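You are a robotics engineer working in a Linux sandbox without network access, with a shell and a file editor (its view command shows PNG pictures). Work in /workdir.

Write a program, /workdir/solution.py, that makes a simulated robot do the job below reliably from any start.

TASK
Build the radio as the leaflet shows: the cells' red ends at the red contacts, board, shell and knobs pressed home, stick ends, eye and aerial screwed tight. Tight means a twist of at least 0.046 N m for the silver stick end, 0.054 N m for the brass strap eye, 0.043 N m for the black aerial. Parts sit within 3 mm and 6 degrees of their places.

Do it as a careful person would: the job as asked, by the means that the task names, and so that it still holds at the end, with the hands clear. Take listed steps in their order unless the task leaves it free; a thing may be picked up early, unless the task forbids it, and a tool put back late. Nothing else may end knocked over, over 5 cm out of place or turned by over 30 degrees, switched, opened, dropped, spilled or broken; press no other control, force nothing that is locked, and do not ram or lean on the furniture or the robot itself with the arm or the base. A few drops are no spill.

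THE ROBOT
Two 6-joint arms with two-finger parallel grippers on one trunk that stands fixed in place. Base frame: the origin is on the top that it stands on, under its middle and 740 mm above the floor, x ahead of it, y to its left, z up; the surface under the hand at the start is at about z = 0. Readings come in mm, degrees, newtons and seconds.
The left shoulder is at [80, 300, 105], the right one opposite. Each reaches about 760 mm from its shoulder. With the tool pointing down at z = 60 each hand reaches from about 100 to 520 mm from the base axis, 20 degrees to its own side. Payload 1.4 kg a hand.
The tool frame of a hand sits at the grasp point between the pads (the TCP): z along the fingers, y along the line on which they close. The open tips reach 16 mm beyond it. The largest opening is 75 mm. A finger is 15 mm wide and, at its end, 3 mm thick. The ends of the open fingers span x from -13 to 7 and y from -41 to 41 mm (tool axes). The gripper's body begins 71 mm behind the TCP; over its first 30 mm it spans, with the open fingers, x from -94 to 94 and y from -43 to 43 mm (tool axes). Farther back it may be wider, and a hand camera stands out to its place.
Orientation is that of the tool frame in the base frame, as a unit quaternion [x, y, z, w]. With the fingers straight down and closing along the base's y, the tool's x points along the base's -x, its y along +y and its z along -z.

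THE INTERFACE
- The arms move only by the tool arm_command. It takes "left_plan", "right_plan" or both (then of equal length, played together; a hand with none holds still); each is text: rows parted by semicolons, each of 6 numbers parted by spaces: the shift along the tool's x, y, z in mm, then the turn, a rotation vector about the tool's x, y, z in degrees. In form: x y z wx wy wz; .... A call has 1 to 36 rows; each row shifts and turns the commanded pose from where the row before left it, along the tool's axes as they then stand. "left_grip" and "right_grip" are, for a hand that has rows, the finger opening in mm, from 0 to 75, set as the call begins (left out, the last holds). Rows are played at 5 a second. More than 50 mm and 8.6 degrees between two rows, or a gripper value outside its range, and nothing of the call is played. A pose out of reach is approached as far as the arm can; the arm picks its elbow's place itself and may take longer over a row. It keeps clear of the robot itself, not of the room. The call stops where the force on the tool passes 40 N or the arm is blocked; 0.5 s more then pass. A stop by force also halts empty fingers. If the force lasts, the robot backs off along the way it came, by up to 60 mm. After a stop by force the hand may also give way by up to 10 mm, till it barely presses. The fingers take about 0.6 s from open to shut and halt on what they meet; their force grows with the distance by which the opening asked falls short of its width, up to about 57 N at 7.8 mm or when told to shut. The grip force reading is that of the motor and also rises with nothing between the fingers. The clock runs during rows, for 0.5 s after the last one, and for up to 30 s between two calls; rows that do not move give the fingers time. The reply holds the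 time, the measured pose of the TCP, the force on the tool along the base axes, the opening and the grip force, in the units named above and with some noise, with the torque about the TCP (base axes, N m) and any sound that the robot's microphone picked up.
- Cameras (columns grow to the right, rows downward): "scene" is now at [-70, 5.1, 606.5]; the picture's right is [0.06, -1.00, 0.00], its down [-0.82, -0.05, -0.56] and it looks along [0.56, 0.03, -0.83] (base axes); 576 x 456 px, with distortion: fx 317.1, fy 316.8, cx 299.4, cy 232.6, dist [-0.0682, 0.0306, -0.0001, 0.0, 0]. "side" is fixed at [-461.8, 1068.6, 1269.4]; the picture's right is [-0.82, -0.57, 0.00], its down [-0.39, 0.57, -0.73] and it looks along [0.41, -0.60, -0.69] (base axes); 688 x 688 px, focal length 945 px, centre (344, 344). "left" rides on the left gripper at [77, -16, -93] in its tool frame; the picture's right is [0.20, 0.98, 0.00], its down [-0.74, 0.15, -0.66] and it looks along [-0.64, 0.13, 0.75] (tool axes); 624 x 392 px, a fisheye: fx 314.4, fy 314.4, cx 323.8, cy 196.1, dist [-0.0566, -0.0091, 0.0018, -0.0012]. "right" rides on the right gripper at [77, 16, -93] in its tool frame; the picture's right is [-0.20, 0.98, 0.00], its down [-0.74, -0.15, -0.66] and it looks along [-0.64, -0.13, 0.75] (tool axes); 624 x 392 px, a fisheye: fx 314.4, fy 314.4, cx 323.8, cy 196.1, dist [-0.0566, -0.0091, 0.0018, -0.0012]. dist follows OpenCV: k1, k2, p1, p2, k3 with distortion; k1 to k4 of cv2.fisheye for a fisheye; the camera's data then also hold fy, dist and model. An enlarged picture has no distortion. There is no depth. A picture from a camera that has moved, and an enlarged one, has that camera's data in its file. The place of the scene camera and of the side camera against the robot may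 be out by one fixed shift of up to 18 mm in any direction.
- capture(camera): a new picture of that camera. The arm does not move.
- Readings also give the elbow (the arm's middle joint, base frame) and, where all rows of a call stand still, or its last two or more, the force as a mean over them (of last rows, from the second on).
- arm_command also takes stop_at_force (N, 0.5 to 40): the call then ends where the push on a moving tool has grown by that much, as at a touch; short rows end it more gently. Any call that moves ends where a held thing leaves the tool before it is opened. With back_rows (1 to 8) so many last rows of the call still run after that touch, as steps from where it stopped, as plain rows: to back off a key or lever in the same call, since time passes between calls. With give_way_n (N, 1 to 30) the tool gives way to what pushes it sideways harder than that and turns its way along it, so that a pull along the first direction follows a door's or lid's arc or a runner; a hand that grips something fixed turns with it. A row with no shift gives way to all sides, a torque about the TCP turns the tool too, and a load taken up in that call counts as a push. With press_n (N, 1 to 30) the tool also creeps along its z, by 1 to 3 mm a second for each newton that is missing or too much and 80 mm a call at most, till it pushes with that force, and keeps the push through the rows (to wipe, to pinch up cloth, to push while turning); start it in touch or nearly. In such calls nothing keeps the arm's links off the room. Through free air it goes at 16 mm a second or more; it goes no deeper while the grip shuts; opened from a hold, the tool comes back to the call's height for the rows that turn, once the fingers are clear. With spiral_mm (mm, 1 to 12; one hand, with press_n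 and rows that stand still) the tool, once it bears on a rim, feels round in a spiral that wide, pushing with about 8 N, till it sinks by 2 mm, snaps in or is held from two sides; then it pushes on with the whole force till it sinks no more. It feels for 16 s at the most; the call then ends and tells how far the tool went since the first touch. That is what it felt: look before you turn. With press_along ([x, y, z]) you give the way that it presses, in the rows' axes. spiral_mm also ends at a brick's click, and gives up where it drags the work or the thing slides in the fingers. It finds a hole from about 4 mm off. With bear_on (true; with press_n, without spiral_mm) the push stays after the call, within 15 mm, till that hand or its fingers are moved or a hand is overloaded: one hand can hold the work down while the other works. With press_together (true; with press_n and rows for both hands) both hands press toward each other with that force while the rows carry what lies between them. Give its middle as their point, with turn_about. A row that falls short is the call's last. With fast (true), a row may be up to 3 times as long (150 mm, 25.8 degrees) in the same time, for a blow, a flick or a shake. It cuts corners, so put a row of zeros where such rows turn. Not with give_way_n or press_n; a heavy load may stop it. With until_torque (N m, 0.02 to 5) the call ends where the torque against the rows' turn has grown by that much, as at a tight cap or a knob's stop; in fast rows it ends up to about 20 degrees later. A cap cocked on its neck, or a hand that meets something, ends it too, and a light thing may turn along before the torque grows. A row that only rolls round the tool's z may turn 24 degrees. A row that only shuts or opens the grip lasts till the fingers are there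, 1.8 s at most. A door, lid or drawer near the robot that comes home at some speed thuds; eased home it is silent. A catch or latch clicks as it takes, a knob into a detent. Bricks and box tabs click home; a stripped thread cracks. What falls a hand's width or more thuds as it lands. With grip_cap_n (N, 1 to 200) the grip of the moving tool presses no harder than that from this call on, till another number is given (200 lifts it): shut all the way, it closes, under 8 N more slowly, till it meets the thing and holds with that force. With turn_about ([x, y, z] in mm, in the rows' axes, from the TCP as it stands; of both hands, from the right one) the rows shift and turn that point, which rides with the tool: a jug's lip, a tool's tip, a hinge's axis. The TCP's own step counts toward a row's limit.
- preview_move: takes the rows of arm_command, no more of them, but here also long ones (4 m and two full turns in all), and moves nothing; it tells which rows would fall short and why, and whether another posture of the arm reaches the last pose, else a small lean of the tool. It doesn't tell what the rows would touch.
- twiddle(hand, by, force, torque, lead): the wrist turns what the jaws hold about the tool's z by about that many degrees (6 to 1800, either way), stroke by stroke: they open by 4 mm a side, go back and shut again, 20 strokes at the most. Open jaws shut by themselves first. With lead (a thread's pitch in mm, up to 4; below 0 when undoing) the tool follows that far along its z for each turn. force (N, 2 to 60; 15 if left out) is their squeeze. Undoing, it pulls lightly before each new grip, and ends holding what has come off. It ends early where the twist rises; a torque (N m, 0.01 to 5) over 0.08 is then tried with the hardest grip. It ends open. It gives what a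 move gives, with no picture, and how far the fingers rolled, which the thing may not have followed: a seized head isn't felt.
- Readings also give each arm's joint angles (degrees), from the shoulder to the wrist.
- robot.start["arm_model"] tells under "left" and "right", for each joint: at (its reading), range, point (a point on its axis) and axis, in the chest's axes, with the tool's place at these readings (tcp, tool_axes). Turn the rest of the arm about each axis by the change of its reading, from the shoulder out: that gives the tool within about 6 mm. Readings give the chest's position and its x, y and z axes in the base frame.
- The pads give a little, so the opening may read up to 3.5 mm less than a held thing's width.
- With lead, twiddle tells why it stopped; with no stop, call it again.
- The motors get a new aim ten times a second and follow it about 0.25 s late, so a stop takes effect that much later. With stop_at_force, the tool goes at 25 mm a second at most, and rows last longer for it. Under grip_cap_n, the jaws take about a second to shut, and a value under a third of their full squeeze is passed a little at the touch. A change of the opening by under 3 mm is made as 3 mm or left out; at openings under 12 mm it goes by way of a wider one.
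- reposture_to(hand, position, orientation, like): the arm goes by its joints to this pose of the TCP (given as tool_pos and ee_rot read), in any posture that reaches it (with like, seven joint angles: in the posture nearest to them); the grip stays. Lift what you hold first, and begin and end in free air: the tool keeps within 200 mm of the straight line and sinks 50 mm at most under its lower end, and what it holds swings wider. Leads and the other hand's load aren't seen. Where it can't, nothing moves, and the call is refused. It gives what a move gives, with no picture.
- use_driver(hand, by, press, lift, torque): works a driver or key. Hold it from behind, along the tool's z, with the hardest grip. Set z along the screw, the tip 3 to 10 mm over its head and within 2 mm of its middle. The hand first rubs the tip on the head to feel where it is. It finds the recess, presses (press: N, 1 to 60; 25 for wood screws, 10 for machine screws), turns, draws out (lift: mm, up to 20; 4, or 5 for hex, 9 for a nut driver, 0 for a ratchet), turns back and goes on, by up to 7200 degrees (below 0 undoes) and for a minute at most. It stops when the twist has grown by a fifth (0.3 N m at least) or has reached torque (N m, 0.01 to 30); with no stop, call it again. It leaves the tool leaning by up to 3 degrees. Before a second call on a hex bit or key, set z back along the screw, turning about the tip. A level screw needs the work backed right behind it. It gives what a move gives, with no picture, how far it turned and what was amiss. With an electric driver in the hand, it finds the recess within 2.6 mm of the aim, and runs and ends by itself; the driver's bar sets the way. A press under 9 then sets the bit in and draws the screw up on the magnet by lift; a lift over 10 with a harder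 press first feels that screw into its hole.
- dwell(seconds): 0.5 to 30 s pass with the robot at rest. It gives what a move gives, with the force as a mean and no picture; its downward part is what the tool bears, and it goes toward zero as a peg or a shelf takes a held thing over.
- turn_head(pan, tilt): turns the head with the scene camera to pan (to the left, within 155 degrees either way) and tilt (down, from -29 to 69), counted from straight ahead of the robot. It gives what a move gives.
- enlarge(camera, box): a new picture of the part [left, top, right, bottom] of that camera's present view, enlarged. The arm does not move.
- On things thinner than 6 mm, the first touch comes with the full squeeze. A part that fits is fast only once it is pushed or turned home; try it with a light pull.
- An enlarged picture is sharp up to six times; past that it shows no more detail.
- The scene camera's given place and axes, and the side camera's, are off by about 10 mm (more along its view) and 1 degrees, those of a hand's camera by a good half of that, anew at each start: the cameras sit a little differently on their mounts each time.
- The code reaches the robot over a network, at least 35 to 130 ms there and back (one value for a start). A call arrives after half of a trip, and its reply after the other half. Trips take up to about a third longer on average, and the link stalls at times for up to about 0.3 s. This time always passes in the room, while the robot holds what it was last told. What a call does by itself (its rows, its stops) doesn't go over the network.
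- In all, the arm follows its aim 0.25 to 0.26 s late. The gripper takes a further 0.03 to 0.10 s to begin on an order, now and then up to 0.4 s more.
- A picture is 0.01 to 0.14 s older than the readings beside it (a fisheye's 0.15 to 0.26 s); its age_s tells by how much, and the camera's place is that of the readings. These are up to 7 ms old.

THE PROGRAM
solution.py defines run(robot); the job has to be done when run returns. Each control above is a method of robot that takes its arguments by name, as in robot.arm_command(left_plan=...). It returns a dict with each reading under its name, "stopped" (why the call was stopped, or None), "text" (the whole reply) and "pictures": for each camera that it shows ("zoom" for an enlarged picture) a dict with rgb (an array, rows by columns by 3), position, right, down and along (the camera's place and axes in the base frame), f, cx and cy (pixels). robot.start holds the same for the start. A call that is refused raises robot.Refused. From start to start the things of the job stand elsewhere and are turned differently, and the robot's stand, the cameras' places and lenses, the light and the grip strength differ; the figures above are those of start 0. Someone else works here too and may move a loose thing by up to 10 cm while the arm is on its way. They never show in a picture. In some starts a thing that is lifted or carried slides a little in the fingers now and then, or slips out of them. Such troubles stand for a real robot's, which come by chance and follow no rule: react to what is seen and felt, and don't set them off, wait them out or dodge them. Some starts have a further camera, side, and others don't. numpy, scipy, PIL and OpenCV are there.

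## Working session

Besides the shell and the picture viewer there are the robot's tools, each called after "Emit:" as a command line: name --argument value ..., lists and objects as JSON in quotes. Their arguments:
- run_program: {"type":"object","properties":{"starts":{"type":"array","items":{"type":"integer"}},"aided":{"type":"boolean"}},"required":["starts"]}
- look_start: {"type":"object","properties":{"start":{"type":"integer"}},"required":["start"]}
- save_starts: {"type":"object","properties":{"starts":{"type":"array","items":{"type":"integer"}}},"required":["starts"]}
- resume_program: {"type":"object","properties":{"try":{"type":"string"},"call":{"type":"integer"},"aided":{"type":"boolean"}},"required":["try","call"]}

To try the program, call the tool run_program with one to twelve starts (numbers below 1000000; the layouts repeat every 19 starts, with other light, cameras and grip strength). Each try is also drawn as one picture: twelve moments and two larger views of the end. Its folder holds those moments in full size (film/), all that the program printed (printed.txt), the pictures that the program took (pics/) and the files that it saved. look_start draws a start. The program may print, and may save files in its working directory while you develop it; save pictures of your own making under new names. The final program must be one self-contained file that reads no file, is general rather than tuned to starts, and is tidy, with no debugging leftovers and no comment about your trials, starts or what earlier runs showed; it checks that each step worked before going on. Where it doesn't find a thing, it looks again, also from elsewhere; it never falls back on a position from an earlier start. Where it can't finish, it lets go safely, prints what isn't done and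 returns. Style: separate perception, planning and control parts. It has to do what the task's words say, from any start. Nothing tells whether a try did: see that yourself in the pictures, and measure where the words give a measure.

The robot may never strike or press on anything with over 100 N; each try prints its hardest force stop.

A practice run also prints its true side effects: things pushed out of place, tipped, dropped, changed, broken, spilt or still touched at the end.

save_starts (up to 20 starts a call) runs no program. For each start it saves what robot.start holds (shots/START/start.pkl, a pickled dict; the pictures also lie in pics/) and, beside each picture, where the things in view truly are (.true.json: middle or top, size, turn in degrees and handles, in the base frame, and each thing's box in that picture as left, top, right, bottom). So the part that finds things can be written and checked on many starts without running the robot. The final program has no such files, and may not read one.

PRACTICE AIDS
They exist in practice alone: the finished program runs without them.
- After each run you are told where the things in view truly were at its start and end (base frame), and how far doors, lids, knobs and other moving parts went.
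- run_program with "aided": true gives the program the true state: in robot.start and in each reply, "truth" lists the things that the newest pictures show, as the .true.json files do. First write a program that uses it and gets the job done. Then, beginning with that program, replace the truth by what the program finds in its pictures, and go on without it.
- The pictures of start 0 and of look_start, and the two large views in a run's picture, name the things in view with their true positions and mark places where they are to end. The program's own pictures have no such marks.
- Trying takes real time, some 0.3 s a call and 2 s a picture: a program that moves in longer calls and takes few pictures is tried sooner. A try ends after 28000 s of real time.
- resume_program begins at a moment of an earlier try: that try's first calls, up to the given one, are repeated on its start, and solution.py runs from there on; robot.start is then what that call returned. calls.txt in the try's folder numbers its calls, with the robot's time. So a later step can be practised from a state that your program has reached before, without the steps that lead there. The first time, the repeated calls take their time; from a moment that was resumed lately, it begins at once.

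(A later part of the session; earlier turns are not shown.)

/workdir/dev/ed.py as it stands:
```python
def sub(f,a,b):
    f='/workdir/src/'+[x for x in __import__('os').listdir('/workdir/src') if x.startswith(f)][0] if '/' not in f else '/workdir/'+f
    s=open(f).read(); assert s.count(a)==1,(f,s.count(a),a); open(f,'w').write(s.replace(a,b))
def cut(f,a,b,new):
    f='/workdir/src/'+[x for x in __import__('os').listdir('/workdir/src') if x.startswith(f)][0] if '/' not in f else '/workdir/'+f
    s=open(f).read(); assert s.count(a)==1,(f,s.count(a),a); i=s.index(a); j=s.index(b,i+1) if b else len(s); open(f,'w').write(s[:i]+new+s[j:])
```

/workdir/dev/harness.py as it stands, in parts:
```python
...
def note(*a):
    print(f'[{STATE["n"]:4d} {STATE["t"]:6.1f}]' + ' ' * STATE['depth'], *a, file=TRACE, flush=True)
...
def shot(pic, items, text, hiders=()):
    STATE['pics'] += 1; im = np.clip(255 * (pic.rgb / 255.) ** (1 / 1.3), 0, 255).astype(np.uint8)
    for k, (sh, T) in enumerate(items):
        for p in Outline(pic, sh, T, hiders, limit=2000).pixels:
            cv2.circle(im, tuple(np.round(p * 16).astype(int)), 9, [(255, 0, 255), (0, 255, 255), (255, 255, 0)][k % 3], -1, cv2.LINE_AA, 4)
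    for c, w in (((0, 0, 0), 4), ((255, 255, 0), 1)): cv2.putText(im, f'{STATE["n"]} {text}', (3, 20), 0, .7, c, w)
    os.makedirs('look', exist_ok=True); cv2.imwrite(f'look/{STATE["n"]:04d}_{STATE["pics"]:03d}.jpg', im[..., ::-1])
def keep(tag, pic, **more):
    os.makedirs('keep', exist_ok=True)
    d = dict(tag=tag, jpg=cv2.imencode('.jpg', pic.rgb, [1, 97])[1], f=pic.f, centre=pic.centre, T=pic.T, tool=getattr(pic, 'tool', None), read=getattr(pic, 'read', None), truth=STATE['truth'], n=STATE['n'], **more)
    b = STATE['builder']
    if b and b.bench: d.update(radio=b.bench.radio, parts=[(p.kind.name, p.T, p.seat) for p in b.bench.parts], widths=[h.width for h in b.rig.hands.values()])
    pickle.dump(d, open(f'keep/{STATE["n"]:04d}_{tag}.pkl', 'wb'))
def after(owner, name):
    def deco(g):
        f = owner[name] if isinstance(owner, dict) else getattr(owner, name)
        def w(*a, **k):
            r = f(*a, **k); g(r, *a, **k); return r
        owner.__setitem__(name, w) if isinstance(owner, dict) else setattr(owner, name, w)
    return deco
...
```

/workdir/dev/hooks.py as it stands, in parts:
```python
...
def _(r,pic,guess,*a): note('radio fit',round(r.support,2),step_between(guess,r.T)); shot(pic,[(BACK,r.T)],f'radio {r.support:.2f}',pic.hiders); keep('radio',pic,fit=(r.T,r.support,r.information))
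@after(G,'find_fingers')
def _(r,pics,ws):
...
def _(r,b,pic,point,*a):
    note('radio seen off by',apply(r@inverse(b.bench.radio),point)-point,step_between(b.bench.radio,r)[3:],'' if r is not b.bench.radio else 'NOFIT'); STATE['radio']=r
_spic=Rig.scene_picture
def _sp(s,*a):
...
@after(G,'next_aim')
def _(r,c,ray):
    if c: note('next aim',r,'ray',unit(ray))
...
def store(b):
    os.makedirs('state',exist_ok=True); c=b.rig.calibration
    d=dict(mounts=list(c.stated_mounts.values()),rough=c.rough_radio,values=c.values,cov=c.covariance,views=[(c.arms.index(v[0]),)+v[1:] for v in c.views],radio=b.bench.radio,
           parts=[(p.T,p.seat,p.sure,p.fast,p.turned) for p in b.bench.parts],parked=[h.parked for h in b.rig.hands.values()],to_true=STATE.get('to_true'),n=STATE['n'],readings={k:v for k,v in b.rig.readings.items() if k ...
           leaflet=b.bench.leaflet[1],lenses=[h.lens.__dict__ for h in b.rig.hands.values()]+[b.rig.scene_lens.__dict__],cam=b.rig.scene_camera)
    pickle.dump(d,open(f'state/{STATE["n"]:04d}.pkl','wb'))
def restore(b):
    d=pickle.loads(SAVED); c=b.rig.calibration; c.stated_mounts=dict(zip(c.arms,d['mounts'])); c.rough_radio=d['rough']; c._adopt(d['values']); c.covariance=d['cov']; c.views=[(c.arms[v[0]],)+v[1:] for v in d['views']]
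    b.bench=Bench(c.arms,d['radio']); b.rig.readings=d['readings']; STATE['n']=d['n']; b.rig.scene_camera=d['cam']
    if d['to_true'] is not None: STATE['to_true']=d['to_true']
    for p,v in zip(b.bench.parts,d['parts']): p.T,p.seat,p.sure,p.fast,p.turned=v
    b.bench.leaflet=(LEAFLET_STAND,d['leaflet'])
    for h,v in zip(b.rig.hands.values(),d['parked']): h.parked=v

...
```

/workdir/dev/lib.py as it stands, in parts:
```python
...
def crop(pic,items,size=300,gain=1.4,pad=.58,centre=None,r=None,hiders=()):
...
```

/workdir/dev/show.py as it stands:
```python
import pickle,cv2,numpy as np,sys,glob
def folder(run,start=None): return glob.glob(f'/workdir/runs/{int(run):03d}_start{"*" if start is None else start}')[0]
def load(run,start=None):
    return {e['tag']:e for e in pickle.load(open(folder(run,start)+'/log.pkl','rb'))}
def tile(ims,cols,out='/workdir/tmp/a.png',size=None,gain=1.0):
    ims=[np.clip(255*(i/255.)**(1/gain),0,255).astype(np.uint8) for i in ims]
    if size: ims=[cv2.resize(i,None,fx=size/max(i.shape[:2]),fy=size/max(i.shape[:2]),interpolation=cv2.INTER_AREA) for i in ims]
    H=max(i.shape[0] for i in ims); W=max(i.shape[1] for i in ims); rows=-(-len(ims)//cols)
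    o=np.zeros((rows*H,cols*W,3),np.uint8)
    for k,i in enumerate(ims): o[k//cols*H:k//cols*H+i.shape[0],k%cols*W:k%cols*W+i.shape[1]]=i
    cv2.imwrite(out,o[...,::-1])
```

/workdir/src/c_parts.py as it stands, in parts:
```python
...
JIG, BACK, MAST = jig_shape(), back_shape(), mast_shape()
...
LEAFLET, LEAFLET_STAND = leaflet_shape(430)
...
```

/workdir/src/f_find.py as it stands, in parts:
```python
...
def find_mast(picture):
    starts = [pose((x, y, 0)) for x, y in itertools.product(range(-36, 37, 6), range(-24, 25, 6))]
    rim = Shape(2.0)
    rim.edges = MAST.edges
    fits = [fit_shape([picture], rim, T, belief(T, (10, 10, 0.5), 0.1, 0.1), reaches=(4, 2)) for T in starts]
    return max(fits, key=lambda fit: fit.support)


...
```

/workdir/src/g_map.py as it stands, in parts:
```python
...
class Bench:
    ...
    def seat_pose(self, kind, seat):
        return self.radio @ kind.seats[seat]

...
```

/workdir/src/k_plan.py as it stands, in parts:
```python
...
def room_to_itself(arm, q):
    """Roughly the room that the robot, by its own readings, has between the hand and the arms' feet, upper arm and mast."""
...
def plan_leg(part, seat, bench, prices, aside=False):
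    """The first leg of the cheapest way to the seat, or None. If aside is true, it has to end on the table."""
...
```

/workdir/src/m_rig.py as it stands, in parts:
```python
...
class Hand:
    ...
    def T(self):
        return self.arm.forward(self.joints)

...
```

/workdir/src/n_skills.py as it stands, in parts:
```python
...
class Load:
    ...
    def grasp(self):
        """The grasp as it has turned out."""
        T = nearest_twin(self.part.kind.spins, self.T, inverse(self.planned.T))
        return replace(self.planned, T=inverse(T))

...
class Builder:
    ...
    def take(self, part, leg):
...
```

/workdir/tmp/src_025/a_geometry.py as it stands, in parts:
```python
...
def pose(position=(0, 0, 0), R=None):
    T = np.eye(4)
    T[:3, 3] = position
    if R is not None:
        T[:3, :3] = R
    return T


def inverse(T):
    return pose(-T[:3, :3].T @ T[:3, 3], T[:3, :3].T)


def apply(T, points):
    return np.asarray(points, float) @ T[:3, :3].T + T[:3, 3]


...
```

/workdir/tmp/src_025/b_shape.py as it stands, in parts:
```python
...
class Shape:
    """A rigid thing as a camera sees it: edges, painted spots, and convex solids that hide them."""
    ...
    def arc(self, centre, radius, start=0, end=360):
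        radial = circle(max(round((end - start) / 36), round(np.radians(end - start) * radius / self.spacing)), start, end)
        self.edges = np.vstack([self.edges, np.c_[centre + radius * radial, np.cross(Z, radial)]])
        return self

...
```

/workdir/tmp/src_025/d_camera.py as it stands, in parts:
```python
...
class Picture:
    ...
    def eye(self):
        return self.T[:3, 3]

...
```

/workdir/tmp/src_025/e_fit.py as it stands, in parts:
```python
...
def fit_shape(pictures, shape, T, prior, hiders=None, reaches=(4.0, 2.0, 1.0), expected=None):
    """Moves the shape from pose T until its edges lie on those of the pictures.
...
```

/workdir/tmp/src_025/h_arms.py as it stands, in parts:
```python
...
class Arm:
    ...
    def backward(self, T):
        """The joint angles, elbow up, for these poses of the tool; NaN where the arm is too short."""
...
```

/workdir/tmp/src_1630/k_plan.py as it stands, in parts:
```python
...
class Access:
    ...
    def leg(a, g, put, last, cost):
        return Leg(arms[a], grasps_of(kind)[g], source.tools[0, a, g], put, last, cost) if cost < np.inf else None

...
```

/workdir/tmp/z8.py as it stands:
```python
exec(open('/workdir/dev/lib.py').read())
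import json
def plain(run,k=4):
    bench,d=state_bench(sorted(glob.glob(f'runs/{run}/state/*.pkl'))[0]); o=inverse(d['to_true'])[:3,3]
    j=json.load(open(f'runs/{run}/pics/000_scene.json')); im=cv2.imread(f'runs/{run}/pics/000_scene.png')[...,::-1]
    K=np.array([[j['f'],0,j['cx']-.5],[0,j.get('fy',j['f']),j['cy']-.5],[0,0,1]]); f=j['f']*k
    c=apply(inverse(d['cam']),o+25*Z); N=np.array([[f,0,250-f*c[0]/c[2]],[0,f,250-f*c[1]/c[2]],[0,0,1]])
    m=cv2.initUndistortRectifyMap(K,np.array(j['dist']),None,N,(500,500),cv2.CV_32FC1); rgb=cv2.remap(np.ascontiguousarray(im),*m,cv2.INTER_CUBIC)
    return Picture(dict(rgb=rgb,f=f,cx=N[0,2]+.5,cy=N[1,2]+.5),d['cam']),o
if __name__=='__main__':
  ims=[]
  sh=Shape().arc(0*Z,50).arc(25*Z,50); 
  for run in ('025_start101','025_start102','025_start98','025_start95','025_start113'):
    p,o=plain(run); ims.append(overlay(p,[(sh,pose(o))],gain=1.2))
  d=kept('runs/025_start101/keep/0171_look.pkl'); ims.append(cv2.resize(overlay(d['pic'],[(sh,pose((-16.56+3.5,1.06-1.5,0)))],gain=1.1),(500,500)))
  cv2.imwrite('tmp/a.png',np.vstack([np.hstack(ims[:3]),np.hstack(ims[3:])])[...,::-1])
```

```bash
cd /workdir && sed -n '/^def mast_shape/,/^def /p' src/c_parts.py; sed -n 215,256p src/c_parts.py; sed -n 268,312p src/f_find.py; sed -n '/^class Shape/,/def block/p' src/b_shape.py | head -70; sed -n '/^def fit_shape/,/^def /p' src/e_fit.py; sed -n '/^def state_bench/,$p' dev/lib.py
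```

```text
def mast_shape():
    """The mast of the scene camera; its edge is the rim of its round foot."""
    mast = Shape(2.0).arc(45 * Z, 50, -120, 120)
    for low, high, radius in ((0, 57, 51), (57, 85, 33)):
        mast.solid(np.vstack([z * Z + radius * circle(16) for z in (low, high)]))
    return mast.solid(np.vstack([85 * Z + 22 * circle(8), (-50, 0, 400) + 22 * circle(8)]))


def back_shape():

def seats(*places, R=None):
    return [pose(place, R) for place in places]


def box_holds(size, height, depth):
    return [Hold((0, 0, height), tuple(axis), width, depth) for axis, width in zip((X, Y), size)]


JIG, BACK, MAST = jig_shape(), back_shape(), mast_shape()
ARM_FOOT = Shape().block(O, (72, 202), 0, 8).lathe(O, [(0, 45), (150, 45)])
MAT = Shape(3.0).rectangle(np.r_[MAT_CENTRE, 0], MAT_SIZE).block(MAT_CENTRE, MAT_SIZE, -MAT_TOP, 0).add(JIG)
PERCH = Shape().block(O, (190, 166), 0, 16)  # the back shell, as it bears a front shell that has not gone home
WALLS = Shape().block((710, 0), (200, 2000), 0, 2000)
LEAFLET, LEAFLET_STAND = leaflet_shape(430)
LEAFLET_PLACE = pose((0, 222, -MAT_TOP))  # it stands no nearer than this
BOARD = Kind('main board', board_shape(), (42, 32, 0, 3), 1, [Z, -Z], [Hold((0, -2.5, 9), tuple(X), 24, 4.5)],
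             seats((0, 14, 9)), 'press', 6, crown=(0, -2.5, 14))
CELL = Kind('cell', cell_shape(), (18, 18, -32.5, 32.5), 0, [X, Z, -Z], [Hold((0, 0, 0), None, 18, 4)],
            seats((-41.8, -60, 14.5), (42.2, -60, 14.5), R=rot_y(90)), 'set', 13, spare=3.5)
MODULE = Kind('radio module', module_shape(), (44, 26, 0, 25), 2, [Z, X, Y], box_holds((44, 26), 17, 5),
              seats((0, 55, 4)), 'set', 8)
DISPLAY = Kind('display', display_shape(), (54, 20, 0, 28), 1, [Z, Y, -Y, -Z, X, -X], box_holds((54, 20), 18, 5),
               seats((0, -33, 4)), 'set', 8)
RED_GIMBAL = Kind('red gimbal', gimbal_shape('red'), (42, 42, 0, 25), 4, [Z, X], box_holds((42, 42), 17, 5),
                  seats((-54, 4, 4)), 'set', 8)
BLUE_GIMBAL = Kind('blue gimbal', gimbal_shape('blue'), (42, 42, 0, 25), 4, [Z, X], box_holds((42, 42), 17, 5),
                   seats((54, 4, 4)), 'set', 8)
SWITCH = Kind('switch', switch_shape(), (16, 20, 0, 25), 2, [Z, X, Y], box_holds((16, 20), 17, 5),
              seats((-73, 56, 4), (73, 56, 4)), 'set', 8)
FRONT = Kind('front shell', front_shape(), (180, 156, 0, 25), 1, [Z], [Hold((0, -59.25, 21), tuple(Y), 37.5, 3)],
             seats((0, 0, 12)), 'press', 6.5, spare=3, skirt=12, crown=(0, 15, 25))
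EYE = Kind('strap eye', eye_shape(), (16, 16, 0, 11), 2, [Z, Y, X, X + Y, X - Y], [Hold((0, 0, 6), None, 16, 3.5)],
           seats((0, -11, 37)), 'screw', 8, 0.054)
KNOB = Kind('knob', knob_shape(), (17, 17, 0, 16), 0, [Z, X, -Z], [Hold((0, 0, 8), None, 17, 4)],
            seats((-44, 55, 38.3), (44, 55, 38.3)), 'press', 8.7, crown=(0, 0, 16))
STICK_END = Kind('stick end', stick_end_shape(), (12, 12, 0, 20), 0, [Z, X, -Z], [Hold((0, 0, 12), None, 12, 6)],
                 seats((-54, 4, 43.3), (54, 4, 43.3)), 'screw', 7.7, 0.046)
AERIAL = Kind('aerial', aerial_shape(), (14, 14, 0, 11), 0, [Z, X], [Hold((0, 0, 7), None, 14, 4)],
              seats((0, 55, 38.9)), 'screw', 8.1, 0.043)
SEARCH_ORDER = [FRONT, RED_GIMBAL, BLUE_GIMBAL, MODULE, CELL, SWITCH, DISPLAY, AERIAL, KNOB, EYE, BOARD, STICK_END]
LEAFLET_ORDER = [BOARD, CELL, MODULE, DISPLAY, RED_GIMBAL, BLUE_GIMBAL, SWITCH, FRONT, EYE, KNOB, STICK_END, AERIAL]
    return best_of(sightings)


def share_in_view(picture, shape, T, hiders):
    return len(Outline(picture, shape, T, hiders).points) / max(len(Outline(picture, shape, T).points), 1)


def best_of(sightings):
    return max(sightings, key=lambda sighting: sighting.score)


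def find_radio(picture, guess, reach, yaws, tilt):
    """Fits the back shell to a picture whose camera may be far from where it is thought to be."""
    matcher = Matcher(picture, BACK, guess[:3, 3], 75, reach)
    matches = sorted((matcher.slide(guess @ pose(R=rot_z(yaw)), 8 * Z, picture.hiders) for yaw in yaws), key=lambda m: -m[0])
    fits = []
    for T, first in itertools.product([matches[0][1], guess, matches[1][1]], (6, 14)):
        fit = fit_shape([picture], BACK, T, belief(T, 20, tilt), [picture.hiders], narrowing(first))
        fits.append(fit_shape([picture], BACK, fit.T, belief(T, 40, 2 * tilt), [picture.hiders], (2, 1, 0.7)))
        if fits[-1].support > 0.68:
            break
    return max(fits, key=lambda fit: fit.support)


def find_leaflet(picture, guess):
    matcher = Matcher(picture, LEAFLET, apply(guess, (0, 80, 135)), 150, 180)
    starts = [matcher.slide(guess @ pose(R=rot_z(yaw)), (0, 80, 135))[1] for yaw in range(-15, 16, 3)]
    fits = [fit_shape([picture], LEAFLET, T, belief(T, (20, 20, 0.7), 0.2, 3), reaches=(14, 7, 4)) for T in starts]
    return max(fits, key=lambda fit: fit.support)


def find_mast(picture):
    starts = [pose((x, y, 0)) for x, y in itertools.product(range(-36, 37, 6), range(-24, 25, 6))]
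    rim = Shape(2.0)
    rim.edges = MAST.edges
    fits = [fit_shape([picture], rim, T, belief(T, (10, 10, 0.5), 0.1, 0.1), reaches=(4, 2)) for T in starts]
    return max(fits, key=lambda fit: fit.support)


def find_fingers(pictures, openings):
    """Fits the fingers to pictures that are posed in the tool's frame, each with its own opening."""
    prior, first = belief(np.eye(4), 6, 0.6), finger_shape(openings[0])
    starts = [pose(shift) for shift in itertools.product((-7, 0, 7), (-6, 0, 6), (-7, 0, 7))]
    rough = [fit_shape(pictures[:1], first, T, prior, reaches=(4, 2), expected=np.eye(4)) for T in starts]
    T = max(rough, key=lambda fit: fit.support).T
class Shape:
    """A rigid thing as a camera sees it: edges, painted spots, and convex solids that hide them."""

    SKIN = 0.25  # solids hide only what lies deeper than this behind their surface

    def __init__(self, spacing=1.0):
        self.spacing = spacing
        self.edges = np.zeros((0, 6))    # point, tangent
        self.rounds = np.zeros((0, 8))   # slices of round bodies: centre, axis, radius, taper
        self.spots = np.zeros((0, 6))    # point, normal
        self.paints = np.zeros(0, str)   # the colour of each spot
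        self.solids = []                 # corner points of each convex solid
        self._planes = None

    def _fractions(self, length):
        count = max(1, round(length / self.spacing))
        return (np.arange(count)[:, None] + 0.5) / count

    def line(self, a, b):
        a, b = np.array(a, float), np.array(b, float)
        points = a + self._fractions(norm(b - a)) * (b - a)
        self.edges = np.vstack([self.edges, np.c_[points, 0 * points + unit(b - a)]])
        return self

    def arc(self, centre, radius, start=0, end=360):
        radial = circle(max(round((end - start) / 36), round(np.radians(end - start) * radius / self.spacing)), start, end)
        self.edges = np.vstack([self.edges, np.c_[centre + radius * radial, np.cross(Z, radial)]])
        return self

    def rectangle(self, centre, size, radius=0):
        """A level outline, with round corners if a radius is given."""
        half = np.r_[size, 0] / 2
        for k, signs in enumerate([(1, 1, 0), (-1, 1, 0), (-1, -1, 0), (1, -1, 0)]):
            inner = centre + (half - radius) * signs
            following = centre + (half - radius) * [-signs[1], signs[0], 0]
            out = rot_z(90 * k) @ Y * radius
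            self.line(inner + out, following + out)
            if radius:
                self.arc(inner, radius, 90 * k, 90 * k + 90)
        return self

    def paint(self, colour, points, normal=Z):
        if colour:
            points = np.atleast_2d(points).astype(float)
            self.spots = np.vstack([self.spots, np.c_[points, 0 * points + normal]])
            self.paints = np.r_[self.paints, [colour] * len(points)]
        return self

    def solid(self, corners):
        self.solids.append(np.array(corners, float))
        self._planes = None
        return self

    def block(self, xy, size, low, high):
def fit_shape(pictures, shape, T, prior, hiders=None, reaches=(4.0, 2.0, 1.0), expected=None):
    """Moves the shape from pose T until its edges lie on those of the pictures.

    The prior (an information matrix) holds it near the expected pose, or else near T.
    hiders gives for each picture the (shape, pose, skin) of what may stand in front.
    """
    expected = T if expected is None else expected
    hiders = hiders or [()] * len(pictures)
    information, outlines = np.zeros((6, 6)), []
    for reach in reaches:
        outlines = [Outline(p, shape, T, h) for p, h in zip(pictures, hiders)]
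        outlines = [o.search(reach) for o in outlines if len(o.points) > 5]
        for spread in reach * np.array([0.5, 0.35, 0.25, 0.17, 0.12, 0.12]):
            information, gradient = np.zeros((6, 6)), -prior @ step_between(expected, T)
            for outline in outlines:
                misses, slopes = outline.misses(T)
                votes = outline.votes(misses, spread)
                votes /= votes.sum(axis=1, keepdims=True) + 0.25
                votes *= (outline.spacing / 5.0 / outline.blur(max(spread / 2, 0.12)) ** 2)[:, None]
                information += (slopes.T * votes.sum(axis=1)) @ slopes
                gradient += slopes.T @ (votes * misses).sum(axis=1)
            T = stepped(T, np.linalg.solve(information + prior, gradient))
    length = sum(o.spacing * len(o.points) for o in outlines)
    agreeing = sum(o.spacing * o.votes(o.misses(T)[0], 0.25).max(axis=1).sum() for o in outlines)
    return Fit(T, agreeing / max(length, 1.0), length, information)
def state_bench(path):
    d=pickle.load(open(path,'rb')); v=d['values']; arms=[Arm('left',v[:24].reshape(4,6)),Arm('right',v[24:48].reshape(4,6))]; b=Bench(arms,d['radio']); b.leaflet=(LEAFLET_STAND,d['leaflet'])
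    for p,x in zip(b.parts,d['parts']): p.T,p.seat,p.sure,p.fast,p.turned=x[:5]
    return b,d
def run_pic(run,n,cam,hiders=()):
    import json
    j=json.load(open(f'/workdir/runs/{run}/pics/{n:03d}_zoom.json')); j['rgb']=cv2.imread(f'/workdir/runs/{run}/pics/{n:03d}_zoom.png')[...,::-1].copy()
    return Picture(j,cam,list(hiders))
def survey_pics(run):
    """the bench after the first survey of a run, and that survey's pictures"""
    import json
    b,d=state_bench(sorted(glob.glob(f'/workdir/runs/{run}/state/*.pkl'))[0]); ns=sorted(int(f.split('/')[-1].split('_')[0]) for f in glob.glob(f'/workdir/runs/{run}/pics/*_zoom.json'))
    sc=[json.load(open(f'/workdir/runs/{run}/pics/{n:03d}_zoom.json'))['position'][2]>520 for n in ns[:140]]; runs_=[list(g) for k,g in itertools.groupby(zip(ns,sc),key=lambda x:x[1]) if k]
    qs=[np.array([-20,-35,95,45,90,100.]),np.array([0,-35,95,45,90,100.])]
    return b,d,[run_pic(run,n,d['cam'],[(a.shape(q),np.eye(4),0.) for a,q in zip(b.arms,qs)]) for n,_ in runs_[1]]
def fail_case(name):
    exec(open('/workdir/dev/truth.py').read(),globals())
    d=pickle.load(open(f'/workdir/tmp/fail/{name}.pkl','rb')); b=real_bench(d['L'])
    for p,(T,s) in zip(b.parts,d['parts']): p.T,p.seat=T,s
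    part=b.parts[d['k']]; return b,part,b.seat_pose(part.kind,d['i'])
def map_image(b,part,half=170,size=300):
    h=b.heights().heights; c=apply(part.T,part.kind.middle); im=cv2.applyColorMap(np.clip(h*2.5,0,255).astype(np.uint8),cv2.COLORMAP_TURBO)[...,::-1].copy()
    o=(c[:2]-HeightMap.ORIGIN).astype(int); a=(apply(part.T,part.kind.middle+30*Z)[:2]-HeightMap.ORIGIN).astype(int); cv2.line(im,tuple(o[::-1].tolist()),tuple(a[::-1].tolist()),(255,255,255),2)
    im=cv2.getRectSubPix(im,(2*half,2*half),(float(o[1]),float(o[0])))[::-1,::-1]; return cv2.resize(im,(size,size))
```

```bash
cd /workdir && export PYTHONPATH=$PYTHONPATH:/workdir/dev OMP_NUM_THREADS=1 OPENBLAS_NUM_THREADS=1 && cat > tmp/e2.py <<'EOF'
from ed import *
sub('c_','''    """The mast of the scene camera; its edge is the rim of its round foot."""
    mast = Shape(2.0).arc(45 * Z, 50, -120, 120)
''','''    mast = Shape()
''')
sub('c_','''ARM_FOOT = ''','''MAST_RIM = Shape(2.0).arc(45 * Z, 50, -120, 120)  # of the round foot of the scene camera's mast
ARM_FOOT = ''')
sub('f_','''    rim = Shape(2.0)
    rim.edges = MAST.edges
    fits = [fit_shape([picture], rim, T,''','''    fits = [fit_shape([picture], MAST_RIM, T,''')
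sub('/workdir/dev/hooks.py','''def _(r,c,ray):''','''def _(r,kind,c,ray):''')
sub('/workdir/dev/hooks.py','''@after(G,'find_fingers')''','''@after(G,'find_mast')
def _(r,pic): note('mast',r.T[:3,3],round(r.support,2)); shot(pic,[(MAST_RIM,r.T)],f'mast {r.support:.2f}'); keep('mast',pic,fit=(r.T,r.support))
@after(G,'find_fingers')''')
sub('/workdir/dev/hooks.py','''leaflet=b.bench.leaflet[1],''','''mast=b.bench.mast,leaflet=b.bench.leaflet[1],''')
sub('/workdir/dev/hooks.py','''    b.bench.leaflet=(LEAFLET_STAND,d['leaflet'])''','''    b.bench.leaflet=(LEAFLET_STAND,d['leaflet']); b.bench.mast=d.get('mast',np.eye(4))''')
sub('/workdir/dev/hooks.py','''@inverse(b.bench.radio)
@after(G,'plan_leg')''','''@inverse(b.bench.radio); note('mast in true frame',apply(STATE['to_true'],b.bench.mast[:3,3]))
@after(G,'plan_leg')''')
sub('/workdir/dev/lib.py','''b.leaflet=(LEAFLET_STAND,d['leaflet'])
''','''b.leaflet=(LEAFLET_STAND,d['leaflet']); b.mast=d['mast'] if 'mast' in d else pose(inverse(d['to_true'])[:3,3]*(1,1,0)) if d.get('to_true') is not None else np.eye(4)
''')
EOF
python tmp/e2.py && cat > tmp/z9.py <<'EOF'
__name__='x'
exec(open('/workdir/tmp/z8.py').read())
import time
ims=[]
for r in sorted(glob.glob('runs/025_start*')):
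    if not os.path.isdir(r): continue
    p,o=plain(r[5:],k=3); t=time.time(); f=find_mast(p)
    print(r,f.T[:3,3]-o,o,round(f.support,2),round(time.time()-t,1)); ims.append(crop(p,[(MAST_RIM,f.T)],centre=o+30*Z,r=110))
cv2.imwrite('tmp/a.png',np.vstack([np.hstack(ims[i:i+4]) for i in (0,4,8)])[...,::-1])
EOF
python tmp/z9.py
```

```text
left 0
right 0
left 3325
right 3363
341Traceback (most recent call last):
  File "/workdir/tmp/e2.py", line 11, in <module>
    sub('/workdir/dev/hooks.py','''def _(r,c,ray):''','''def _(r,kind,c,ray):''')
    ~~~^^^^^^^^^^^^^^^^^^^^^^^^^^^^^^^^^^^^^^^^^^^^^^^^^^^^^^^^^^^^^^^^^^^^^^^^^^
  File "/workdir/dev/ed.py", line 3, in sub
    s=open(f).read(); assert s.count(a)==1,(f,s.count(a),a); open(f,'w').write(s.replace(a,b))
      ~~~~^^^
FileNotFoundError: [Errno 2] No such file or directory: '/workdir//workdir/dev/hooks.py'
```

```bash
cd /workdir && cat dev/ed.py; ls tmp/*.py | tr '\n' ' ' | cut -c1-1500; echo; head -c 600 tmp/ed.py 2>/dev/null; head -c 400 tmp/e2.py
```

```text
def sub(f,a,b):
    f='/workdir/src/'+[x for x in __import__('os').listdir('/workdir/src') if x.startswith(f)][0] if '/' not in f else '/workdir/'+f
    s=open(f).read(); assert s.count(a)==1,(f,s.count(a),a); open(f,'w').write(s.replace(a,b))
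def cut(f,a,b,new):
    f='/workdir/src/'+[x for x in __import__('os').listdir('/workdir/src') if x.startswith(f)][0] if '/' not in f else '/workdir/'+f
    s=open(f).read(); assert s.count(a)==1,(f,s.count(a),a); i=s.index(a); j=s.index(b,i+1) if b else len(s); open(f,'w').write(s[:i]+new+s[j:])
tmp/a1.py tmp/a2.py tmp/c1.py tmp/c2.py tmp/c3.py tmp/c4.py tmp/c5.py tmp/e1.py tmp/e2.py tmp/e3.py tmp/e4.py tmp/e5.py tmp/j1.py tmp/jig.py tmp/s1.py tmp/s2.py tmp/s3.py tmp/s4.py tmp/s5.py tmp/s6.py tmp/s7.py tmp/s8.py tmp/t1.py tmp/t2.py tmp/t3.py tmp/t4.py tmp/t5.py tmp/t6.py tmp/t7.py tmp/t8.py tmp/t9.py tmp/u1.py tmp/u2.py tmp/u3.py tmp/u4.py tmp/u5.py tmp/u6.py tmp/u7.py tmp/u8.py tmp/u9.py tmp/v1.py tmp/v2.py tmp/v3.py tmp/v4.py tmp/v5.py tmp/v6.py tmp/v7.py tmp/v8.py tmp/v9.py tmp/w1.py tmp/w2.py tmp/w3.py tmp/w4.py tmp/w5.py tmp/w6.py tmp/w7.py tmp/x1.py tmp/x10.py tmp/x11.py tmp/x12.py tmp/x13.py tmp/x2.py tmp/x3.py tmp/x4.py tmp/x5.py tmp/x6.py tmp/x7.py tmp/x8.py tmp/x9.py tmp/y1.py tmp/y2.py tmp/z1.py tmp/z2.py tmp/z3.py tmp/z4.py tmp/z5.py tmp/z6.py tmp/z7.py tmp/z8.py tmp/z9.py 

from ed import *
sub('c_','''    """The mast of the scene camera; its edge is the rim of its round foot."""
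    mast = Shape(2.0).arc(45 * Z, 50, -120, 120)
''','''    mast = Shape()
''')
sub('c_','''ARM_FOOT = ''','''MAST_RIM = Shape(2.0).arc(45 * Z, 50, -120, 120)  # of the round foot of the scene camera's mast
ARM_FOOT = ''')
sub('f_','''    rim = Shape(2.0)
    rim.edges = MAST.edges
    fits 
```

```bash
cd /workdir && export PYTHONPATH=$PYTHONPATH:/workdir/dev OMP_NUM_THREADS=1 OPENBLAS_NUM_THREADS=1 && sed -i '2,10d; s#/workdir/dev/#dev/#' tmp/e2.py && head -3 tmp/e2.py && python tmp/e2.py; cat > tmp/m1.py <<'EOF'
__name__='x'
exec(open('/workdir/tmp/z8.py').read())
import time
ims=[]
for r in sorted(glob.glob('runs/025_start*')):
    if not os.path.isdir(r): continue
    p,o=plain(r[5:],k=3); t=time.time(); f=find_mast(p)
    print(r,f.T[:3,3]-o,o,round(f.support,2),round(time.time()-t,1)); ims.append(crop(p,[(MAST_RIM,f.T)],centre=o+30*Z,r=110))
cv2.imwrite('tmp/a.png',np.vstack([np.hstack(ims[i:i+4]) for i in (0,4,8)])[...,::-1])
EOF
python tmp/m1.py
```

```text
from ed import *
sub('dev/hooks.py','''def _(r,c,ray):''','''def _(r,kind,c,ray):''')
sub('dev/hooks.py','''@after(G,'find_fingers')''','''@after(G,'find_mast')
runs/025_start100 [-0.25  0.01 -0.39] [0.19 1.95 0.  ] 0.69 0.9
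runs/025_start101 [-0.69 -0.23 -0.08] [-16.56   1.06   0.  ] 0.74 0.9
runs/025_start102 [-0.84 -0.12 -0.09] [-2.87  2.67  0.  ] 0.66 1.1
runs/025_start103 [-0.77 -0.17 -0.32] [1.46 1.36 0.  ] 0.68 1.2
runs/025_start104 [-0.93 -0.01  0.01] [ 0.96 -0.93  0.  ] 0.6 1.2
runs/025_start105 [-0.91 -0.14 -0.26] [-10.05   0.13   0.  ] 0.76 1.2
runs/025_start107 [-0.63 -0.18 -0.46] [ 3.45 -1.11  0.  ] 0.61 1.0
runs/025_start109 [-0.72 -0.11 -0.4 ] [ 3.9  -1.69  0.  ] 0.72 0.9
runs/025_start112 [-0.59 -0.21 -0.4 ] [ 0.93 -1.84  0.  ] 0.56 1.0
runs/025_start113 [-0.87  0.08 -0.17] [-3.36  0.93  0.  ] 0.72 1.0
runs/025_start95 [-0.86 -0.15 -0.11] [ 2.22 -0.16  0.  ] 0.64 1.0
runs/025_start98 [-0.68 -0.07 -0.28] [5.16 0.51 0.  ] 0.72 1.0Traceback (most recent call last):
  File "/workdir/tmp/e2.py", line 11, in <module>
    sub('dev/lib.py','''b.leaflet=(LEAFLET_STAND,d['leaflet'])
    ~~~^^^^^^^^^^^^^^^^^^^^^^^^^^^^^^^^^^^^^^^^^^^^^^^^^^^^^^^
    ''','''b.leaflet=(LEAFLET_STAND,d['leaflet']); b.mast=d['mast'] if 'mast' in d else pose(inverse(d['to_true'])[:3,3]*(1,1,0)) if d.get('to_true') is not None else np.eye(4)
    ^^^^^^^^^^^^^^^^^^^^^^^^^^^^^^^^^^^^^^^^^^^^^^^^^^^^^^^^^^^^^^^^^^^^^^^^^^^^^^^^^^^^^^^^^^^^^^^^^^^^^^^^^^^^^^^^^^^^^^^^^^^^^^^^^^^^^^^^^^^^^^^^^^^^^^^^^^^^^^^^^^^^^^^^^^^^
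    ''')
    ^^^^
  File "/workdir/dev/ed.py", line 3, in sub
    s=open(f).read(); assert s.count(a)==1,(f,s.count(a),a); open(f,'w').write(s.replace(a,b))
                             ^^^^^^^^^^^^^
AssertionError: ('/workdir/dev/lib.py', 2, "b.leaflet=(LEAFLET_STAND,d['leaflet'])\n")
```

```bash
cd /workdir && export PYTHONPATH=$PYTHONPATH:/workdir/dev OMP_NUM_THREADS=1 OPENBLAS_NUM_THREADS=1 && python - <<'EOF'
s=open('dev/lib.py').read()
s=s.replace("""b.leaflet=(LEAFLET_STAND,d['leaflet'])
""","""b.leaflet=(LEAFLET_STAND,d['leaflet']); b.mast=d['mast'] if 'mast' in d else pose(inverse(d['to_true'])[:3,3]*(1,1,0)) if d.get('to_true') is not None else np.eye(4)
""")
open('dev/lib.py','w').write(s)
EOF
grep -c "def state_bench" dev/lib.py; cat tmp/v2.py; cat > tmp/m2.py <<'EOF'
exec(open('/workdir/dev/lib.py').read())
import time
b,d=state_bench('runs/025_start101/state/0339.pkl')
print(b.mast[:3,3])
for p in b.parts:
    if p.seat is None and p.T is not None:
        t=time.time(); leg=plan_leg(p,b.seat_pose(p.kind,len(p.kind.seats)-1),b,[])
        print(p.kind.name,apply(p.T,p.kind.middle).round(),p.T[2,:3].round(1),leg and (leg.arm.side,leg.last,round(leg.cost,1),leg.grasp.width,leg.grasp.gap,leg.take[:3,3].round(),leg.take[:3,2].round(2),leg.arm.backward(leg.take).round(),room_to_itself(leg.arm,leg.arm.backward(leg.take)[None]).round()),round(time.time()-t,1))
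EOF
python tmp/m2.py 2>&1 | cut -c1-330
```

```text
1
exec(open('/workdir/dev/lib.py').read())
import json,time,pickle
from multiprocessing import Pool
exec(open('/workdir/dev/truth.py').read())
def job(s):
    bench=real_bench(s); out=[]; t0=time.time(); legs=0
    for kind in LEAFLET_ORDER:
        for i in range(len(kind.seats)):
            seat=bench.seat_pose(kind,i); txt=''; P=bench.loose(kind); part=P[0] if len(P)==1 else min(P,key=lambda p:getattr(plan_leg(p,seat,bench,[]),'cost',1e9))
            for n in range(5):
                leg=plan_leg(part,seat,bench,[])
                if leg is None: txt+=' NONE'; pickle.dump(dict(L=s,parts=[(p.T,p.seat) for p in bench.parts],k=bench.parts.index(part),i=i),open(f'tmp/fail/{s}_{kind.name.split()[-1]}{i}.pkl','wb')); break
                hov=stepped(leg.take,np.r_[0,0,-HOVER,0,0,0]); home=leg.arm.forward(np.array([0,0,100,70,90,0.]))
                r1=plan_route(leg.arm,home,hov,bench.heights(),min(75,leg.grasp.width+24))
                r2=plan_route(leg.arm,shifted(leg.take,LIFT*Z),shifted(leg.put,(LIFT+(kind.entry+kind.skirt)*leg.last)*Z),bench.heights(part),leg.grasp.width,apply(inverse(leg.grasp.T),kind.corners))
                txt+=f' {leg.arm.side[0]}{slant(leg.grasp)}'+(f':{leg.cost:.0f}' if n==0 else '')+('!1' if r1 is None else '')+('!2' if r2 is None else ''); legs+=1
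                if leg.last: break
                part.T=come_to_rest(kind,leg.put@inverse(leg.grasp.T),bench.ground(kind))
            part.T=seat; part.seat=i; out.append(kind.name.split()[-1][:4]+txt)
    return f'{s} legs {legs} {time.time()-t0:.0f}s: '+'|'.join(out)
for r in Pool(2).imap(job,[int(a) for a in sys.argv[1:]] or range(19)): print(r,flush=True)
[-16.56   1.06   0.  ]
cell [ 51. -16.   8.] [ 1. -0.  0.] ('left', False, np.float64(46.5), np.float64(65.0), 5.0, array([ 60., -15.,  21.]), array([-0.4 , -0.06, -0.91]), array([ 69.,  18., 114.,  50.,  62.,  78.]), array([2.])) 2.1
radio module [ 126. -106.   26.] [-0.2 -0.1  1. ] ('left', True, np.float64(4.3), 26, 5.0, array([ 125., -106.,   33.]), array([ 0.24,  0.01, -0.97]), array([79., 34., 78., 62., 99., 69.]), array([83.])) 0.2
display [ 377. -214.   22.] [-0. -0.  1.] ('right', True, np.float64(3.0), 54, 5.0, array([ 376., -214.,   37.]), array([ 0.01, -0.01, -1.  ]), array([12., 22., 98., 56., 92., 29.]), array([156.])) 0.2
red gimbal [409.  60.  31.] [0. 0. 1.] ('left', True, np.float64(3.9), 42, 5.0, array([409.,  60.,  36.]), array([-0.,  0., -1.]), array([ 38.,  43.,  66.,  69.,  85., -58.]), array([156.])) 0.1
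blue gimbal [ 395. -303.   31.] [ 0. -0.  1.] ('right', True, np.float64(2.7), 42, 5.0, array([ 395., -303.,   38.]), array([ 0., -0., -1.]), array([-2., 25., 94., 57., 91., 14.]), array([156.])) 0.1
switch [ 334. -290.   32.] [ 0. -0.  1.] ('right', True, np.float64(7.7), 16, 5.0, array([ 334., -290.,   36.]), array([ 0., -0., -1.]), array([  12.,    1.,  124.,   51.,   91., -104.]), array([138.])) 0.1
switch [ 201. -299.   32.] [-0. -0.  1.] ('right', True, np.float64(7.4), 16, 5.0, array([ 201., -299.,   35.]), array([-0., -0., -1.]), array([ 19., -25., 144.,  58.,  91., -72.]), array([25.])) 0.1
front shell [246. 353.  20.] [ 0. -0.  1.] ('left', True, np.float64(1.0), 37.5, 5.0, array([305., 350.,  42.]), array([ 0.,  0., -1.]), array([-21.,   3., 121.,  54.,  87.,  68.]), array([143.])) 0.1
strap eye [292. 227.  20.] [-0. -0.  1.] ('left', True, np.float64(6.1), 16, 5.0, array([292., 227.,  27.]), array([ 0., -0., -1.]), array([ 20.,   8., 119.,  51.,  86., -24.]), array([94.])) 0.2
knob [178. 229.  16.] [0. 0. 1.] ('left', True, np.float64(1.2), 17, 5.0, array([178., 229.,  28.]), array([ 0.01,  0.  , -1.  ]), array([ 42., -20., 143.,  55.,  86., -47.]), array([25.])) 0.1
knob [119. 257.   8.] [ 1. -0.  0.] None 4.2
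stick end [ 281. -259.   14.] [ 1. -0. -0.] ('right', False, np.float64(37.1), 12, 5.0, array([ 272., -265.,   27.]), array([ 0.51,  0.34, -0.79]), array([  0., -34., 155.,  23.,  71., -31.]), array([32.])) 3.6
stick end [ 303. -202.   14.] [ 1. -0.  0.] ('right', False, np.float64(59.8), np.float64(12.0), 5.0, array([ 294., -204.,   28.]), array([ 0.01,  0.  , -1.  ]), array([ 21.,   9., 117.,  50.,  91.,   7.]), array([102.])) 4.2
aerial [389. -57.  48.] [ 0. -0.  1.] ('left', True, np.float64(10.4), 14, 5.0, array([389., -57.,  27.]), array([ 0.01, -0.  , -1.  ]), array([ 41.,  51.,  53.,  73.,  86., 102.]), array([156.])) 0.2
```

```bash
cd /workdir && export PYTHONPATH=$PYTHONPATH:/workdir/dev OMP_NUM_THREADS=1 OPENBLAS_NUM_THREADS=1 && ls shots | tr '\n' ' '; ls runs | grep -E "start(6|25|63|82|101)$"; python - <<'EOF'
import json,glob
for f in sorted(glob.glob('/workdir/shots/6/pics/*scene.true.json')):
    d=json.load(open(f)); d=d if isinstance(d,list) else d.get('things',d)
    for t in d:
        if 'knob' in t['name'] or 'cell' in t['name']: print({k:v for k,v in t.items()})
EOF
ls runs/025_start101; cat > tmp/m3.py <<'EOF'
exec(open('/workdir/dev/lib.py').read())
im=cv2.imread('runs/025_start101/pics/000_scene.png'); im=cv2.resize(im,None,fx=2,fy=2,interpolation=cv2.INTER_CUBIC); cv2.imwrite('tmp/a.png',im)
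EOF
python tmp/m3.py
```

```text
0 1 10 11 12 13 14 15 16 17 18 2 3 4 5 6 7 8 9 009_start25
021_start63
022_start82
025_start101
026_start101
{'name': 'yellow cell', 'centre': [65.0, -14.0, 9.0], 'size': [65.0, 18.0, 18.0], 'yaw': 99.0, 'tilt': 126, 'foot_top_z': [-3.0, 21.0], 'box': [299, 336, 328, 347]}
{'name': 'yellow cell', 'centre': [250.0, -60.0, 17.0], 'size': [65.0, 18.0, 18.0], 'yaw': -90.0, 'tilt': 2, 'foot_top_z': [8.0, 26.0], 'box': [317, 266, 341, 273]}
{'name': 'black knob', 'centre': [137.0, 256.0, 8.0], 'size': [17.0, 17.0, 16.0], 'yaw': -94.0, 'tilt': 90, 'foot_top_z': [-2.0, 18.0], 'box': [201, 306, 210, 315]}
{'name': 'black knob', 'centre': [196.0, 227.0, 16.0], 'size': [17.0, 17.0, 16.0], 'yaw': 130.0, 'tilt': 0, 'foot_top_z': [8.0, 24.0], 'box': [216, 284, 225, 292]}
cal.pkl
calls.txt
film
film.png
keep
look
pics
printed.txt
solution.py
start.pkl
state
trace.txt
```

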